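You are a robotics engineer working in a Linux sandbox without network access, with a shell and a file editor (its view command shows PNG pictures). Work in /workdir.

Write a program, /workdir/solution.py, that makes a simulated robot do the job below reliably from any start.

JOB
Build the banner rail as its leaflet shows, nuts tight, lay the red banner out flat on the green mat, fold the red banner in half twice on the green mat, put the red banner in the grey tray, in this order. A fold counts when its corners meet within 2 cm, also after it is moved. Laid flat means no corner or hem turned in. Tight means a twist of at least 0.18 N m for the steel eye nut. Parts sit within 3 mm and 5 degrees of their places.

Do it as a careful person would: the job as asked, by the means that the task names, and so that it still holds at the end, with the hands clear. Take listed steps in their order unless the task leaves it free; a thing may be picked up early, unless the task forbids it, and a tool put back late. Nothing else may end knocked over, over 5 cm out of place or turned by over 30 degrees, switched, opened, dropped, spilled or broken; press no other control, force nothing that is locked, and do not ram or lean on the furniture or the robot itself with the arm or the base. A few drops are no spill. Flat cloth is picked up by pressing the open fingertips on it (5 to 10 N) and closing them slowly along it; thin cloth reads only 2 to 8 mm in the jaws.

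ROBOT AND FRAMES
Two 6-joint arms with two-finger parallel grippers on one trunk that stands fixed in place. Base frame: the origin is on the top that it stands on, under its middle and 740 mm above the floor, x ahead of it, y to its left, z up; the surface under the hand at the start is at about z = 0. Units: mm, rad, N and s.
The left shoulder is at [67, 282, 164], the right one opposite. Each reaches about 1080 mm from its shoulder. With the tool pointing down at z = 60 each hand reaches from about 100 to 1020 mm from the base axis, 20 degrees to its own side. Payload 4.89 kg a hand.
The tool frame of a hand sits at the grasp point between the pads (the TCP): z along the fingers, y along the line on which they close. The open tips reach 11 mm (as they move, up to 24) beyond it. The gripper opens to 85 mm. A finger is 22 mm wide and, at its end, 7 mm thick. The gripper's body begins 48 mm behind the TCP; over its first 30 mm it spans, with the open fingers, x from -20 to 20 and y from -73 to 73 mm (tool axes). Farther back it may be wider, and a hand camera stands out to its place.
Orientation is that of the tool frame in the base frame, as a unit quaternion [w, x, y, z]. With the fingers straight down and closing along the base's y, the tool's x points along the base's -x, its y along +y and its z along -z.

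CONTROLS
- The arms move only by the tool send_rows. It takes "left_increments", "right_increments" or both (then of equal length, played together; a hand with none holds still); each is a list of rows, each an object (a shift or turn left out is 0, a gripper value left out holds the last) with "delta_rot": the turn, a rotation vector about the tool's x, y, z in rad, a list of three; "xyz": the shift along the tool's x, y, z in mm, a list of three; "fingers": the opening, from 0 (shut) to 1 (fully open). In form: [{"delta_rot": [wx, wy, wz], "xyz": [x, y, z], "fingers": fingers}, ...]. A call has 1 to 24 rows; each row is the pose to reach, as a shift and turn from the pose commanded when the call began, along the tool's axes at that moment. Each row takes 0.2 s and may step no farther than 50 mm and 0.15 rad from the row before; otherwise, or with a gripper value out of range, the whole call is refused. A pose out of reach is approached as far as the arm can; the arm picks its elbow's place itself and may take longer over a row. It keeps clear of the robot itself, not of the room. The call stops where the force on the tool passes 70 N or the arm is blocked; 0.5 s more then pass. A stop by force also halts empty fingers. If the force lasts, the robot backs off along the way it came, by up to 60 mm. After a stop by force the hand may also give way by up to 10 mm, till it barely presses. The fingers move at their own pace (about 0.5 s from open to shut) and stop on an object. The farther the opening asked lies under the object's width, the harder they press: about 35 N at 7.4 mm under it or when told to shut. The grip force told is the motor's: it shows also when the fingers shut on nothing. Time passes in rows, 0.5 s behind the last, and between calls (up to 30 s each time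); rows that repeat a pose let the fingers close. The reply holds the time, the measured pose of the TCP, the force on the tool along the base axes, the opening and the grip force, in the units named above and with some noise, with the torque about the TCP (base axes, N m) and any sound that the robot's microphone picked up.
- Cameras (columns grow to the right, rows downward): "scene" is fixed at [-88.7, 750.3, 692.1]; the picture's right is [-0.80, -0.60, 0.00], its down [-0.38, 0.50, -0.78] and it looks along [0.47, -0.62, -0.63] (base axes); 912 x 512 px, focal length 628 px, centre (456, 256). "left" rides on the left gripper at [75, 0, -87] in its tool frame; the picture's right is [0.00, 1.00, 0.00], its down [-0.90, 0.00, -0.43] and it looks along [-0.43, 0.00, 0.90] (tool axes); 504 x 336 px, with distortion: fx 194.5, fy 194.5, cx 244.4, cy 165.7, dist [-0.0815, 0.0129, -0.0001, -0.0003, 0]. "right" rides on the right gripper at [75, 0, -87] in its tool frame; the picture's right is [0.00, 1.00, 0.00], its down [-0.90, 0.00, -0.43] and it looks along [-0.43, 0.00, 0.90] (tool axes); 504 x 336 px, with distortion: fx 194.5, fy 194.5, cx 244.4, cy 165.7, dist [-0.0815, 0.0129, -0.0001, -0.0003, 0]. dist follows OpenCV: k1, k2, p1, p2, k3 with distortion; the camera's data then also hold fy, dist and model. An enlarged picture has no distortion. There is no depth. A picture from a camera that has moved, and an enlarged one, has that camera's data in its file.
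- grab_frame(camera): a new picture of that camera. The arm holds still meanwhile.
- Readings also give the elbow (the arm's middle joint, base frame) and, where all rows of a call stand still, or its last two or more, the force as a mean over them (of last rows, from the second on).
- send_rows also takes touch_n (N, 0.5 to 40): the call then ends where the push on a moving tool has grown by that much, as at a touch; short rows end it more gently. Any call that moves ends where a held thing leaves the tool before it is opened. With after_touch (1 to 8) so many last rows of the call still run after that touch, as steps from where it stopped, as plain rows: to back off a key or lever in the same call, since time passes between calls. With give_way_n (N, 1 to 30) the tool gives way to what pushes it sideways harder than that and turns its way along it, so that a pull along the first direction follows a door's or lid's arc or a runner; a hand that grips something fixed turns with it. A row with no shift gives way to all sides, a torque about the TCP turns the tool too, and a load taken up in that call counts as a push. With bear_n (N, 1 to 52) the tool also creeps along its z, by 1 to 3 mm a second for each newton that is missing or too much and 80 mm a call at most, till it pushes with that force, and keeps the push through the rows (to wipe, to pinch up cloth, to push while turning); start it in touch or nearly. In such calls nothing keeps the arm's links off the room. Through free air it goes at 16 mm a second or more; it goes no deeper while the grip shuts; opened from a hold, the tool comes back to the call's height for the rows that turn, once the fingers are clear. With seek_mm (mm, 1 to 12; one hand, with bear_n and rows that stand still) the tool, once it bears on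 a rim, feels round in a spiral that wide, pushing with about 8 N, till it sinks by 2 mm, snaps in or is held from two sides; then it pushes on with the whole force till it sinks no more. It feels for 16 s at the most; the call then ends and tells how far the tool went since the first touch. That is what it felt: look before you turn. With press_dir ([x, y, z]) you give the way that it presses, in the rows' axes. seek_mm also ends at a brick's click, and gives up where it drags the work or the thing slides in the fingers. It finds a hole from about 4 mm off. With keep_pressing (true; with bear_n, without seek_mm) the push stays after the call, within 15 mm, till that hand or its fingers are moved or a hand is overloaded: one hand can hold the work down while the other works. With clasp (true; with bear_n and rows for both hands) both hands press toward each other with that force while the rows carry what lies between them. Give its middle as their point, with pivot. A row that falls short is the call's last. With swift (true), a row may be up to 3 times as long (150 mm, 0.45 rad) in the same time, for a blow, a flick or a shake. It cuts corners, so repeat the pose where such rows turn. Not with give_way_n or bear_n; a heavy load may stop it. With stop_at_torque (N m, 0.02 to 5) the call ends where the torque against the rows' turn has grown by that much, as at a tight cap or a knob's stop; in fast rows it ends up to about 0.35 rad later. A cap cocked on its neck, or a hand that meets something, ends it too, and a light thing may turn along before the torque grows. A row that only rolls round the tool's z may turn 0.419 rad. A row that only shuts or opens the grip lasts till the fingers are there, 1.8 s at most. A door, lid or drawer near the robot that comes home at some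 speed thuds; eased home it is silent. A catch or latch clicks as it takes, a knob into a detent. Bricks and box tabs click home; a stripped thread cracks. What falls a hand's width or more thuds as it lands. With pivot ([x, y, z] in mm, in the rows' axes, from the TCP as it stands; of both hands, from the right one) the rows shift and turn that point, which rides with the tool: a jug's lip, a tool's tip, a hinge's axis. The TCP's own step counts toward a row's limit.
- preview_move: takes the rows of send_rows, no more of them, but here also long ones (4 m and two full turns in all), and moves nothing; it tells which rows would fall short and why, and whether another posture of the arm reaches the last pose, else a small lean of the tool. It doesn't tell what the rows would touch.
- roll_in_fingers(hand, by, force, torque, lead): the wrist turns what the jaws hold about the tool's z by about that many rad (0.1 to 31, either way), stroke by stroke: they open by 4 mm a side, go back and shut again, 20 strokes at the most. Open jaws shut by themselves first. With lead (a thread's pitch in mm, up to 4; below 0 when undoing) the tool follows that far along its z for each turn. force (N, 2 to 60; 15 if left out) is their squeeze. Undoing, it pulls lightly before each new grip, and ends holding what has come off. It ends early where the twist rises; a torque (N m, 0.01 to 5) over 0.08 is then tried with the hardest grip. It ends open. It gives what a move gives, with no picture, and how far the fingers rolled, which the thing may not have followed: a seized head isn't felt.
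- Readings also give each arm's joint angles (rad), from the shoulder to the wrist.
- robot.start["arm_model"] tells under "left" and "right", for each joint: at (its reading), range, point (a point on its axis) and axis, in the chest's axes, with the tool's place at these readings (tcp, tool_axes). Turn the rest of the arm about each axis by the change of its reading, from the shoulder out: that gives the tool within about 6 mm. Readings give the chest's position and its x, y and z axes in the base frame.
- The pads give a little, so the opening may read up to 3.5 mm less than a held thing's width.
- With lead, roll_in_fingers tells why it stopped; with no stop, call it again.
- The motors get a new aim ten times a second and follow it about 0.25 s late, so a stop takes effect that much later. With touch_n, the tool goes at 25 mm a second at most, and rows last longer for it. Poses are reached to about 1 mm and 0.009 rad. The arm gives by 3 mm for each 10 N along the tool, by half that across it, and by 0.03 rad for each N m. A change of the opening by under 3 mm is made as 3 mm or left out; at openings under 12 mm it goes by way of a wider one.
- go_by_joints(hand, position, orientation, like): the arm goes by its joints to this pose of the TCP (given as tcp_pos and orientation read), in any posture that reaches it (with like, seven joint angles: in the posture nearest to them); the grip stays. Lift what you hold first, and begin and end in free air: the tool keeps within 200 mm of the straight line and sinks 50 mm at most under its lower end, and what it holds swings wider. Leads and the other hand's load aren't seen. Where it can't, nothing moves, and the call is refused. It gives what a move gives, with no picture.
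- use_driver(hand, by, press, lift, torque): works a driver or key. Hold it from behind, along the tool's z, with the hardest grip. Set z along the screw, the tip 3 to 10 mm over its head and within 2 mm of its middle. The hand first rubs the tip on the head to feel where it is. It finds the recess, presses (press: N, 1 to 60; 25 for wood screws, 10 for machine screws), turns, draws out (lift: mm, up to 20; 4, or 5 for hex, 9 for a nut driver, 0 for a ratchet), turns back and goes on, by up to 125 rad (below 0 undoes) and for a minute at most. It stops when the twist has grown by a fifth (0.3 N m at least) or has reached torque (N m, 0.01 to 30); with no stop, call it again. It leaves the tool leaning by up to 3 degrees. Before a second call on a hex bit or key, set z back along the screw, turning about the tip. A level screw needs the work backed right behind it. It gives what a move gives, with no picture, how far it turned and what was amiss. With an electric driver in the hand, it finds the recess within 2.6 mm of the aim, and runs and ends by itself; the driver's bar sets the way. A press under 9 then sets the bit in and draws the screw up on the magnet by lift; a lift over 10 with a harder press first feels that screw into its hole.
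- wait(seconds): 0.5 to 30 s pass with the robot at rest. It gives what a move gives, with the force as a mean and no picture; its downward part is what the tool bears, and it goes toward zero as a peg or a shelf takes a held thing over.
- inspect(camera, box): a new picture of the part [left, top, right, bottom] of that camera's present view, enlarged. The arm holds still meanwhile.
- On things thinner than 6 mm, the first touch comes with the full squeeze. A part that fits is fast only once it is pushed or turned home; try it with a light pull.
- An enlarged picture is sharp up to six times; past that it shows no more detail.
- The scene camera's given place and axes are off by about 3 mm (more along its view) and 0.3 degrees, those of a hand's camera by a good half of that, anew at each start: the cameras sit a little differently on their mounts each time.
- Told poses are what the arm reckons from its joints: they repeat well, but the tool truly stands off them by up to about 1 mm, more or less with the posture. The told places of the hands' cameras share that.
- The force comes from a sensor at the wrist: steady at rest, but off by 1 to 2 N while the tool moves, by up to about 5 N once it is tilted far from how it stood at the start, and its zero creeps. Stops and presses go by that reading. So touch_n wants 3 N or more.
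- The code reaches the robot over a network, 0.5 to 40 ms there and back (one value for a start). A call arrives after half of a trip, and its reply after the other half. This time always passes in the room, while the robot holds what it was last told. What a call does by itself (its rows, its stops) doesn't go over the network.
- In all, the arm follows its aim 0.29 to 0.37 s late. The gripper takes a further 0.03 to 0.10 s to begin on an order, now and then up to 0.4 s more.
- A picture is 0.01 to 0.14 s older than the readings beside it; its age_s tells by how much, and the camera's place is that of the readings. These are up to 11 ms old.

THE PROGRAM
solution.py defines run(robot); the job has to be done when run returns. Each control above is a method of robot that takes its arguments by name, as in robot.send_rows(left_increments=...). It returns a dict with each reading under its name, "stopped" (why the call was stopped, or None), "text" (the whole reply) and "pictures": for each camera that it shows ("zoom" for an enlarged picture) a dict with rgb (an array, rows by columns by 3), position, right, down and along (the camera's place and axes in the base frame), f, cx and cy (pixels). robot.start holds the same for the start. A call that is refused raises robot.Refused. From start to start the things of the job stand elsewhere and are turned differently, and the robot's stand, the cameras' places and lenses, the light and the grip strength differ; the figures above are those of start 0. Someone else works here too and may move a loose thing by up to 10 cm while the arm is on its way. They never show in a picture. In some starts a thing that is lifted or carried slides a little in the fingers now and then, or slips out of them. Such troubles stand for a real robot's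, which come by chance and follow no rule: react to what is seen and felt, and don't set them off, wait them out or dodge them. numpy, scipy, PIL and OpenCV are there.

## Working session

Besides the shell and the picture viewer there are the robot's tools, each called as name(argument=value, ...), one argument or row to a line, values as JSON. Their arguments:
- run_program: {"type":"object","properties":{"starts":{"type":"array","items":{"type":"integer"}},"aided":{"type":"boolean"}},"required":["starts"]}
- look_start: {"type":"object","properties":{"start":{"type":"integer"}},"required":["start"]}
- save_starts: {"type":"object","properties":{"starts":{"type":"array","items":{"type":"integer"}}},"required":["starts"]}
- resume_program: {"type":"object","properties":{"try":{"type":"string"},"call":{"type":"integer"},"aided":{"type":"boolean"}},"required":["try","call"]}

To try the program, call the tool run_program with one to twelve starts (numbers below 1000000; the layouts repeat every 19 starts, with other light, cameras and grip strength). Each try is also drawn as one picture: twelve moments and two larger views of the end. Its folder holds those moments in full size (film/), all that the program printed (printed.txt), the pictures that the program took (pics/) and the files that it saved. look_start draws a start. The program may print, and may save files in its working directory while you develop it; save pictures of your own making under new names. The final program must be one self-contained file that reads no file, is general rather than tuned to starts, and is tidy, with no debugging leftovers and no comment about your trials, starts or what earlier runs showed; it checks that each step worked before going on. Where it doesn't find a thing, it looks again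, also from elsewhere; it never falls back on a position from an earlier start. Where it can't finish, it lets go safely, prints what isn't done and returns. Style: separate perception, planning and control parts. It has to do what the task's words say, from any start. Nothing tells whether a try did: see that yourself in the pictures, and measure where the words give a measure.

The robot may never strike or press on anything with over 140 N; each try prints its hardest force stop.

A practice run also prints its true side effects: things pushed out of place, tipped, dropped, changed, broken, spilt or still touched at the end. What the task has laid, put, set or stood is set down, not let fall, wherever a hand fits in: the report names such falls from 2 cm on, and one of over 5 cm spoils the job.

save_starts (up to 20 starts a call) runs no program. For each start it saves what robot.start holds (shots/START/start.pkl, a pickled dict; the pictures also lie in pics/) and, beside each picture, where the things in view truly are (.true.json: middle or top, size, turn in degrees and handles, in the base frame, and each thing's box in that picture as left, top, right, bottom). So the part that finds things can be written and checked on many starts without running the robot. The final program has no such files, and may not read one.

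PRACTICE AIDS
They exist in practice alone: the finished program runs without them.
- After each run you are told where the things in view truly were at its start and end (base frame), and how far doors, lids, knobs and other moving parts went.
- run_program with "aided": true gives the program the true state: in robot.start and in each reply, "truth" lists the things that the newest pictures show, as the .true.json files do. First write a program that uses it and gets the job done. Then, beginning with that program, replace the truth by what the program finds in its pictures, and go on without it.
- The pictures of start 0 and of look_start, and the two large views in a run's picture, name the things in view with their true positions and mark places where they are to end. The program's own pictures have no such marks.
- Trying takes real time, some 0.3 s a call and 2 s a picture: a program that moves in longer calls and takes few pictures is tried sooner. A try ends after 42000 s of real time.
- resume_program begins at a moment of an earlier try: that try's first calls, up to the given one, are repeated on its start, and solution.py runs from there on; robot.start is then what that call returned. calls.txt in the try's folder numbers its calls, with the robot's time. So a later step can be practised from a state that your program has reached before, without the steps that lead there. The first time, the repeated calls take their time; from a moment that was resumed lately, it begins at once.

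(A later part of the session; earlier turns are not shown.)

```bash
cd /workdir; cat dev/f2.py dev/hooks.py dev/mock.py dev/mk.sh dev/build.sh dev/f4.py dev/sim.py
```

```text
def print(*a, file=None):
    if file is None: log('   PRINT', *a)
    else: file.write(' '.join(map(str, a)) + '\n')
def banner():
    for t in TRUTH.get('now', []):
        if t['name']=='red banner': return t
def corners(): return np.array(banner()['own_corners'],float)
def spread():
    t=banner()
    if not t: return -1
    c=corners(); return max(norm(a-b) for a in c for b in c)
def pairs():
    t=banner()
    if not t: return -1
    c=corners(); d=lambda i,j:norm(c[i]-c[j])
    return min(max(d(0,1),d(2,3)),max(d(0,3),d(1,2)))
def logc(tag):
    t=banner()
    if t: log('   C',tag,*[f1(c).replace('.0','') for c in t['own_corners']],'open',t['lies_open'],'top',t['top_z'])
def after(owner,name,fn):
    f0=getattr(owner,name)
    def _w(*a,**k):
        r=f0(*a,**k); fn(a,r); return r
    setattr(owner,name,_w)
def before(owner,name,fn):
    f0=getattr(owner,name)
    def _w(*a,**k):
        fn(a); return f0(*a,**k)
    setattr(owner,name,_w)
def showp(p): return '[%s %s in%.0f yaw%.2f]'%(p.hand[0],f1(p.spot),math.degrees(heading(p.inward)),p.yaw)
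def _survey(a,r):
    logc('survey'); t=banner(); tag=''
    if t: tag='/S%.0f'%spread() if spread()<80 else '/P%.0f'%pairs() if pairs()<70 else '/o%.2f'%t['lies_open'] if isinstance(t['lies_open'],float) else ''
    log('   = STEP survey area %.2f%s'%(r.area/BANNER_SIZE.prod(),tag))
after(Fingers,'survey',_survey)
after(Sheet,'__init__',lambda a,r:log('   = sheet sides',f1(a[0].sides),'gaps',f1(a[0].gaps),'dents',f1(a[0].dents),'skew %.0f'%a[0].skew,*map(f1,a[0].corners)))
before(Fingers,'pinch',lambda a:log('   = pinch',*map(showp,a[1])))
after(Fingers,'pinch',lambda a,r:logc('pinched %s'%r))
before(Fingers,'unpinch',lambda a:logc('laid'))
before(Fingers,'draw_off',lambda a:logc('laid'))
before(Fingers,'slide',lambda a:log('   = slide',*['%s%s+%s'%(s.hand[0],f1(s.spot),f1(s.shift)) for s in a[1]]))
after(Spreader,'smooth',lambda a,r:r and log('   = '+a[0].tried[-1][:3].upper()))
after(Spreader,'tauten',lambda a,r:logc('taut %.0f'%r))
after(Spreader,'take_first_corner',lambda a,r:log('   = COR'))
after(Spreader,'take_opposite_corner',lambda a,r:log('   = OPP' if r else '   = NOOPP'))
after(Spreader,'take_next_corner',lambda a,r:log('   = NXT%.0f'%math.degrees(a[1].slant) if r else '   = NONXT'))
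after(Spreader,'by_hem',lambda a,r:r and log('   = HEM%+d'%a[0].held_side))
after(Spreader,'look_from_left',lambda a,r:(logc('look'),r and log('   = tips',*['%s k%.1f d%.0f'%(f1(t.xy),cornerness(t),norm(at_height(t.xy,4)-a[0].fingers.tips('right'))) for t in r.tips()])))
before(Folder,'first_fold',lambda a:log('   = FLAT'))
before(Folder,'second_fold',lambda a:log('   = FOLD2'))
before(Stower,'stow',lambda a:log('   = STOW'))
after(Stower,'survey',lambda a,r:(logc('tray'),log('   = END/S%.0f'%spread())))
VERB=[0]
_c1=Arms.call
def _call2(self,control,**k):
    r=_c1(self,control,**k)
    if VERB[0] and control=='send_rows': logc('v')
    return r
_call2.__name__='_call'
Arms.call=_call2
for o,n in ((Folder,'first_fold'),(Folder,'second_fold'),(Stower,'stow')):
    before(o,n,lambda a:VERB.__setitem__(0,1))
before(Fingers,'look_over',lambda a:VERB.__setitem__(0,0)); after(Stower,'find_tray',lambda a,r:VERB.__setitem__(0,1))
def variants(robot): pass
def go(robot):
    arms=Arms(robot); eyes=Eyes(arms); scene=Scene(); variants(robot)
    arms.travel({'left':(vec(400,400,330),tool(0)),'right':OVERVIEW},330)
    view=eyes.whole('right'); scene.mat=mat=find_mat([view]); scene.leaflet=arms.leaflet=find_leaflet(view,mat)
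    scene.tray=find_tray(view,beside(mat),vec(260,200)); log('mat',show(mat),'tray',show(scene.tray))
    scene.rail=Box(on_mat(mat,0,335),0,RAIL_SIZE)
    BannerJob(arms,eyes,scene).do(); log('DONE')
LIMIT[0]=215
run=guarded(go)

import pickle, time, sys, traceback
REAL_RUN = run
T0 = time.time(); PICN = [0]; TRUTH = {}
def log(*a):
    with open('log.txt', 'a') as f: print(*a, file=f)
def _who(skip=()):
    f = sys._getframe(2); names = []
    while f and len(names) < 2:
        n = f.f_code.co_name
        if n not in ('call', 'roll', 'play', 'follow', 'move', 'shift', 'travel', 'enlarge', 'spot', 'area', 'whole', 'reach', '<lambda>', '<listcomp>', '<genexpr>', '<dictcomp>', '_call', '_call2', '_w') : names.append(n)
        f = f.f_back
    return '<'.join(names)
def f1(v): return '(' + ','.join('%.1f' % x for x in v) + ')'
LIMIT = [520]
_call0 = Arms.call; CALLN = [0]
def _call(self, control, **k):
    CALLN[0] += 1
    if self.state['time_s'] > LIMIT[0]: raise SystemError('dev time limit')
    try: r = _call0(self, control, **k)
    except Exception as e:
        log(CALLN[0], 'REFUSED', _who(), control, str(e)[:200]); raise
    tr = r.get('truth') or []
    tr = tr['things'] if isinstance(tr, dict) else tr
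    TRUTH['now'] = tr
    if control in ('grab_frame', 'inspect'):
        pic = dict(r['pictures']['zoom' if control == 'inspect' else k['camera']]); PICN[0] += 1
        pic['png'] = cv2.imencode('.png', np.asarray(pic.pop('rgb')))[1]
        name = '%03d_%s' % (PICN[0], _who().split('<')[0])
        pickle.dump({'pic': pic, 'truth': tr, 'hand': k['camera'], 'mount': TRUTH.get('mount', {}).get(k['camera']), 'state': {a: b for a, b in self.state.items() if a not in ('pictures', 'truth', 'text', 'arm_model')}}, open(name + '.pkl', 'wb'))
        log(CALLN[0], '  pic', name)
    elif control == 'preview_move':
        if not r['text'].startswith('every'): log(CALLN[0], '  no', _who(), r['text'][:110].replace('\n', ' '))
    else:
        hs = [h for h in HANDS if h + '_increments' in k or k.get('hand') == h] or HANDS
        opt = ' '.join('%s=%.2g' % (a, b) for a, b in k.items() if isinstance(b, (int, float)) and a != 'swift')
        for key in r:
            if 'sound' in key and r[key]: log('   SOUND', r[key])
        s = (r['stopped'] or ''); s = s.split('): ')[-1][:45] if s else ''
        log(CALLN[0], r['time_s'], _who(), opt, *['%s%s F%s T%.2f j%.2f w%.1f' % (h[0], f1(r[h + '_tcp_pos']), f1(r.get(h + '_mean force', r[h + '_ft_force'])), r[h + '_ft_torque'][2], r[h + '_joint angles'][-1], r[h + '_width']) for h in hs], ('STOP ' + s) if s else '')
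    return r
Arms.call = _call
_eyes0 = Eyes.__init__
def _eyes(self, arms):
    _eyes0(self, arms); TRUTH['mount'] = self.mount
Eyes.__init__ = _eyes
def show(x):
    if isinstance(x, Sighting): return '[%s %s %.0f s%.2f]' % (x.kind, f1(x.xy), math.degrees(x.angle), x.score)
    if isinstance(x, Box): return '[box %s %.1f %s]' % (f1(x.xy), math.degrees(x.angle), f1(x.size))
    if isinstance(x, Grasp): return '[grasp %s %s o%.0f yaw%.2f lean%.2f>%.2f]' % (x.part.kind, x.hand, x.hold.offset, x.yaw, x.lean, x.towards)
    if isinstance(x, np.ndarray): return f1(x.ravel()[:12])
    if isinstance(x, (list, tuple)): return '(' + ' '.join(show(y) for y in x) + ')'
    if isinstance(x, float): return '%.2f' % x
    return str(x)[:150]
def trace(owner, *names):
    for name in names:
        def make(fn, name):
            def _w(*a, **k):
                r = fn(*a, **k); log('   =', name, show(r)); return r
            return _w
        if owner is None: globals()[name] = make(globals()[name], name)
        else: setattr(owner, name, make(getattr(owner, name), name))
def truths(*keys):
    log('   truth', *['%s%s/%s/%s' % (t['name'].split()[-1], f1(t.get('centre', t.get('top'))), t.get('yaw'), t.get('tilt')) for t in TRUTH.get('now', []) if any(k in t['name'] for k in keys)])
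def guarded(go):
    def run(robot):
        try: go(robot)
        except Exception: log(traceback.format_exc())
        log('real', time.time() - T0)
    return run

def print(*a, file=None):
    if file is None: log('   PRINT', *a)
    else: file.write(' '.join(map(str, a)) + '\n')
"""Kinematic stand-in: catches typos, reach and hand-distance problems. usage: mock.py MX MY"""
import sys,os,pickle,numpy as np,cv2,math
from scipy.spatial.transform import Rotation as Ro
os.makedirs('/tmp/mock',exist_ok=True); os.chdir('/tmp/mock'); os.system('rm -f /tmp/mock/*')
G={}; exec(compile(open('/workdir/solution.py').read(),'sol','exec'),G)
M=np.array([float(sys.argv[1]),float(sys.argv[2])])
def rect(x0,x1,y0,y1): return [(x1,y1),(x0,y1),(x0,y0),(x1,y0)]
def eared(x0,x1,y0,y1,k,e):
    r=rect(x0,x1,y0,y1); c,p,n=map(np.array,(r[k],r[k-1],r[(k+1)%4])); u=lambda v:v/np.linalg.norm(v)
    return r[:k]+[tuple(c+u(p-c)*e),tuple(c+u(n-c)*e)]+r[k+1:]
EAR=int(os.environ.get('EAR',0))
STATES=[[(130,0),(130,70),(-40,130),(-60,60),(-150,0),(-30,-30),(-10,40)],[(0,215),(-60,155),(-30,-230),(30,-230),(60,155)],
 [(125,255),(-104,111),(-35,0),(-104,-110),(125,-253)],eared(-120,155,-175,259,EAR,int(os.environ.get("ES",25))),rect(-110,140,-175,259),rect(-130,145,-175,259),rect(-135,140,-45,173),rect(-59,159,50,187),
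 [tuple(np.array(p)+(424,-590)-M) for p in rect(-109,110,-60,77)]]
class Rob:
    Refused=ValueError
    def __init__(s):
        s.start=pickle.load(open('/workdir/shots/0/start.pkl','rb')); s.t=0; s.k=int(sys.argv[3]) if len(sys.argv)>3 else 0; s.lift=False
        s.P={h:np.array(s.start[h+'_tcp_pos']) for h in('left','right')}; s.R={h:np.diag([-1.,1,-1]) for h in s.P}; s.W={h:85. for h in s.P}; s.n=0
    def reply(s,**k):
        r={'time_s':round(s.t,1),'stopped':None,'text':'every row','truth':[{'name':'grey tray','top':[424.0,-590.0,4.0],'yaw':-95.0}]}
        if os.environ.get('TRU'):
            q=np.array(STATES[s.k][:4],float)+M
            if s.k==6: q=q[[3,2,2,3]]
            if s.k==7: q=q[[3,3,3,3]]-np.array([[0,0],[3,0],[8,0],[20,0]])
            if s.k==8: q=q[[0,0,0,0]]-np.array([[0,0],[0,3],[0,8],[0,20]])
            r['truth'].append({'name':'red banner','own_corners':np.c_[q,np.full(4,4.)].tolist(),'lies_open':0.5,'top_z':5})
        for h in s.P:
            x,y,z,w=Ro.from_matrix(s.R[h]).as_quat()
            r.update({h+'_tcp_pos':list(s.P[h]),h+'_orientation':[w,x,y,z],h+'_ft_force':[0,0,0],h+'_ft_torque':[0,0,0],h+'_width':s.W[h],h+'_joint angles':[0]*7})
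        r.update(k); return r
    def send_rows(s,left_increments=None,right_increments=None,**o):
        s.n+=1; rows={h:r for h,r in(('left',left_increments),('right',right_increments)) if r}; P0=dict(s.P); R0=dict(s.R); warn={}
        for i in range(len(next(iter(rows.values())))):
            for h in rows:
                r=rows[h][i]; p=P0[h]+R0[h]@np.array(r['xyz']); R=R0[h]@Ro.from_rotvec(r['delta_rot']).as_matrix(); m=3 if o.get('swift') else 1
                a=Ro.from_matrix(s.R[h].T@R).as_rotvec()
                if np.linalg.norm(p-s.P[h])>50*m+.01 or (np.linalg.norm(a)>.15*m+1e-6 and np.abs(a[:2]).max()>1e-4): raise ValueError('step too long')
                s.P[h],s.R[h]=p,R
                if 'fingers' in r:
                    w=max(r['fingers']*85,3.4 if 'bear_n' in o or s.W[h]==3.4 or (s.k==6 and p[2]<60) else 0)
                    if s.W[h]==3.4 and w>3.4 and (h=='right' or s.k==1): s.k=min(s.k+1,len(STATES)-1)
                    if s.k==0 and s.W['right']==3.4 and p[2]>400: s.k=1
                    s.W[h]=w
                g=G['reach_margin'](h,p,R)
                if g<0: warn[h+' reach']=min(warn.get(h+' reach',0),round(g))
                g=G['wrist_roll'](h,p,R)
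                if abs(g)>3: warn[h+' roll']=round(g,2)
            pts={h:s.P[h]+np.vstack([G['HAND_CORNERS'],[[0,0,24],[0,0,-180],[0,0,-242]]])@s.R[h].T for h in s.P}
            d=np.linalg.norm(pts['left'][:,None]-pts['right'][None],axis=2).min()
            if d<110: warn['near']=min(warn.get('near',(999,)),(round(d),i,[int(v) for v in np.r_[s.P['left'],s.P['right']]]))
            s.t+=.2
        if 'bear_n' in o:
            for h in rows: s.P[h]=s.P[h]+s.R[h][:,2]*(3+24*-s.R[h][2,2]-s.P[h][2])/s.R[h][2,2]
        if o.get('bear_n')==8 and np.abs(list(rows.values())[0][-1]['xyz']).max()>1: s.slides=getattr(s,'slides',0)+len(rows); s.k+=s.slides%2==0
        if warn: G['log']('   WARN',warn)
        s.t+=.5; return s.reply()
    def preview_move(s,**k): return {'text':'every row'}
    def wait(s,seconds): s.t+=seconds; return s.reply()
    def pic(s,cam,box=None):
        if cam=='scene': cam='right'
        R=s.R[cam]; ax=R@np.array([[0,1,0],[-.903,0,-.43],[-.43,0,.903]]).T; eye=s.P[cam]+R@np.array([75,0,-87.]); f,cx,cy=194.5,244.4,165.7
        if box:
            z=min(504/(box[2]-box[0]),336/(box[3]-box[1])); f*=z; cx=(cx-(box[0]+box[2])/2)*z+252; cy=(cy-(box[1]+box[3])/2)*z+168
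        tex=np.full((1600,1200,3),(150,118,96),np.uint8); T=lambda q:np.round(np.array(q)+(200,900)).astype(np.int32)
        cv2.fillPoly(tex,[T(M+rect(-170,170,-280,280))],(50,125,95))
        c,sn=math.cos(-.09),math.sin(-.09); rot=np.array([[c,sn],[-sn,c]])
        cv2.fillPoly(tex,[T(np.array(rect(-161,161,-111,111))@rot+(424,-590))],(170,172,178))
        cv2.fillPoly(tex,[T(M+STATES[s.k])],(150,90,110))
        u,v=np.meshgrid(np.arange(504)+.5,np.arange(336)+.5); d=np.stack([(u-cx)/f,(v-cy)/f,u*0+1],-1)@ax.T
        q=(eye+d*((4-eye[2])/np.minimum(d[...,2:],-1e-3))).astype(np.float32)
        rgb=cv2.remap(tex,q[...,0]+200,q[...,1]+900,1,borderMode=cv2.BORDER_REPLICATE)
        q=((eye+d*((36-eye[2])/np.minimum(d[...,2:],-1e-3)))[...,:2]-(424,-590))@rot.T
        rgb[(np.abs(q)<(161,111)).all(-1)&(np.abs(rgb.astype(int)-(150,90,110)).sum(-1)>20)]=(170,172,178)
        return dict(rgb=rgb,position=eye,right=ax[:,0],down=ax[:,1],along=ax[:,2],f=f,cx=cx,cy=cy)
    def grab_frame(s,camera): return s.reply(pictures={camera:s.pic(camera)})
    def inspect(s,camera,box): return s.reply(pictures={'zoom':s.pic(camera,box)})
G['LIMIT'][0]=900
G['run'](Rob())
#!/bin/sh
cd /workdir; for m in "372 -100" "372 -150" "322 -150" "372 -50"; do echo "== $m"; python dev/mock.py $m $1; grep -E "= [A-Z]{3}|WARN|Error|PRINT|DONE|Failed|Mishap|File" /tmp/mock/log.txt | head -40 | cut -c1-150 | sed 's/STEP survey area//; s/   = //' | tr '\n' '|'; echo; done
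#!/bin/sh
cd /workdir; extra=""; for n in "$@"; do extra="$extra dev/$n.py"; done
cat src/*.py dev/hooks.py $extra > solution.py && python -c "import ast;ast.parse(open('solution.py').read())"
# full job with logs (after f2)
trace(None,'fit_part','find_bar','find_mat','find_leaflet','calibrate_mount')
trace(Bench,'choose_grasp','lower')
trace(RailBuilder,'fit_strip','fit_spacer','fit_nut','look_at_stud','measure_strip')
def _rail_done(a,r):
    sc=a[0].scene; log('mat',show(sc.mat),'tray',show(sc.tray)); log('   = RAIL'); LIMIT[0]=a[0].arms.state['time_s']+CLOTH_TIME[0]
CLOTH_TIME=[270]
after(RailBuilder,'build',_rail_done)
def go(robot):
    variants(robot); REAL_RUN(robot); log('DONE')
LIMIT[0]=620
run=guarded(go)
"""quasi-static sheet: shape of the far edge when corner H is lifted. coordinates: x ahead, y left; far-right corner at origin"""
import numpy as np,sys
from scipy.optimize import minimize
def mesh(nu,nv,flip,h=19.7):
    U,V=np.meshgrid(np.arange(nu),np.arange(nv),indexing='ij'); X=np.stack([-V*h,U*h,0*U],-1).reshape(-1,3).astype(float); I=lambda u,v:u*nv+v; T=[]
    for u in range(nu-1):
        for v in range(nv-1):
            a,b,c,d=I(u,v),I(u+1,v),I(u+1,v+1),I(u,v+1)
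            T+=[(a,b,c),(a,c,d)] if flip else [(a,b,d),(b,c,d)]
    E={}
    for t in T:
        for k in range(3): E.setdefault(tuple(sorted((t[k],t[(k+1)%3]))),[]).append(t[(k+2)%3])
    return X,np.array(list(E)),np.array([k+tuple(v) for k,v in E.items() if len(v)==2]),I
def run(flip,path,Lb=26.,mu=.35,ks=60.):
    X0,E,H,I=mesh(12,15,flip); h=19.7; L0=np.linalg.norm(X0[E[:,0]]-X0[E[:,1]],axis=1); n=len(X0)
    m=np.bincount(E.ravel(),minlength=n)/6.; kb=Lb**3/h**2*np.where(np.linalg.norm(X0[H[:,0]]-X0[H[:,1]],axis=1)>22,2,1)*.6
    G=[I(10,0),I(10,1)]; X=X0.copy(); kf=20.
    for goal,way in path:
        P=np.array([goal-way*h/2,goal+way*h/2]); Xp=X.copy(); N=np.clip(-X[:,2],0,None)*kf if X[:,2].min()<0 else m.copy()
        def f(x):
            x=x.reshape(-1,3); g=np.zeros_like(x); d=x[E[:,0]]-x[E[:,1]]; l=np.linalg.norm(d,axis=1); e=.5*ks*((l-L0)**2).sum(); t=(ks*(l-L0)/l)[:,None]*d
            a,b,c,dd=(x[H[:,k]] for k in range(4)); ed=b-a; le=np.linalg.norm(ed,axis=1); n1=np.cross(ed,c-a); n2=np.cross(dd-a,ed)
            th=np.arctan2((np.cross(n1,n2)*ed).sum(1)/le,(n1*n2).sum(1)); e+=.5*(kb*th**2).sum(); k=(kb*th)[:,None]
            g1=-le[:,None]*n1/(n1*n1).sum(1)[:,None]; g2=-le[:,None]*n2/(n2*n2).sum(1)[:,None]; w1=(((c-a)*ed).sum(1)/le**2)[:,None]; w2=(((dd-a)*ed).sum(1)/le**2)[:,None]
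            idx=np.r_[E[:,0],E[:,1],H[:,2],H[:,3],H[:,0],H[:,1]]; val=np.vstack([t,-t,k*g1,k*g2,-k*((1-w1)*g1+(1-w2)*g2),-k*(w1*g1+w2*g2)])
            for j in range(3): g[:,j]=np.bincount(idx,val[:,j],n)
            e+=(m*x[:,2]).sum(); g[:,2]+=m; p=np.minimum(x[:,2],0); e+=.5*kf*(p*p).sum(); g[:,2]+=kf*p
            s=x[:,:2]-Xp[:,:2]; r=np.sqrt((s*s).sum(1)+.04); e+=(mu*N*r).sum(); g[:,:2]+=(mu*N/r)[:,None]*s
            q=x[G]-P; e+=25*(q*q).sum(); g[G]+=50*q
            return e,g.ravel()
        X=minimize(f,X.ravel(),jac=True,method='L-BFGS-B',options=dict(maxiter=500,maxcor=20)).x.reshape(-1,3)
    return X,I
def job(a):
    flip,(gx,gy,gz)=a; g0=np.array([-10,197,0.]); g1=np.array([gx,gy,gz]); path=[]
    for s in np.linspace(0,1,17)[1:]:
        p=g0+(g1-g0)*np.array([s**1.5,s**1.5,np.sin(s*np.pi/2)]); w=np.array([-1,0,0.])+s*np.array([.5,.5,-.707]); path.append((p,w/np.linalg.norm(w)))
    X,I=run(flip,path); F=lambda p:'(%d,%d,%d)'%tuple(np.round(p))
    return '%s G%s edge '%(flip,F(g1))+' '.join(F(X[I(u,0)]) for u in (0,1,2,3,4,6,8))+'\n      in20 '+' '.join(F(X[I(u,1)]) for u in (2,3,4))+' NR '+F(X[I(0,14)])+' NL '+F(X[I(11,14)])
if __name__=='__main__':
    from multiprocessing import Pool
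    Gs=[tuple(map(float,a.split(','))) for a in sys.argv[1:]]
    with Pool(4) as p: print('\n'.join(p.map(job,[(f,g) for g in Gs for f in (0,1)])))
```

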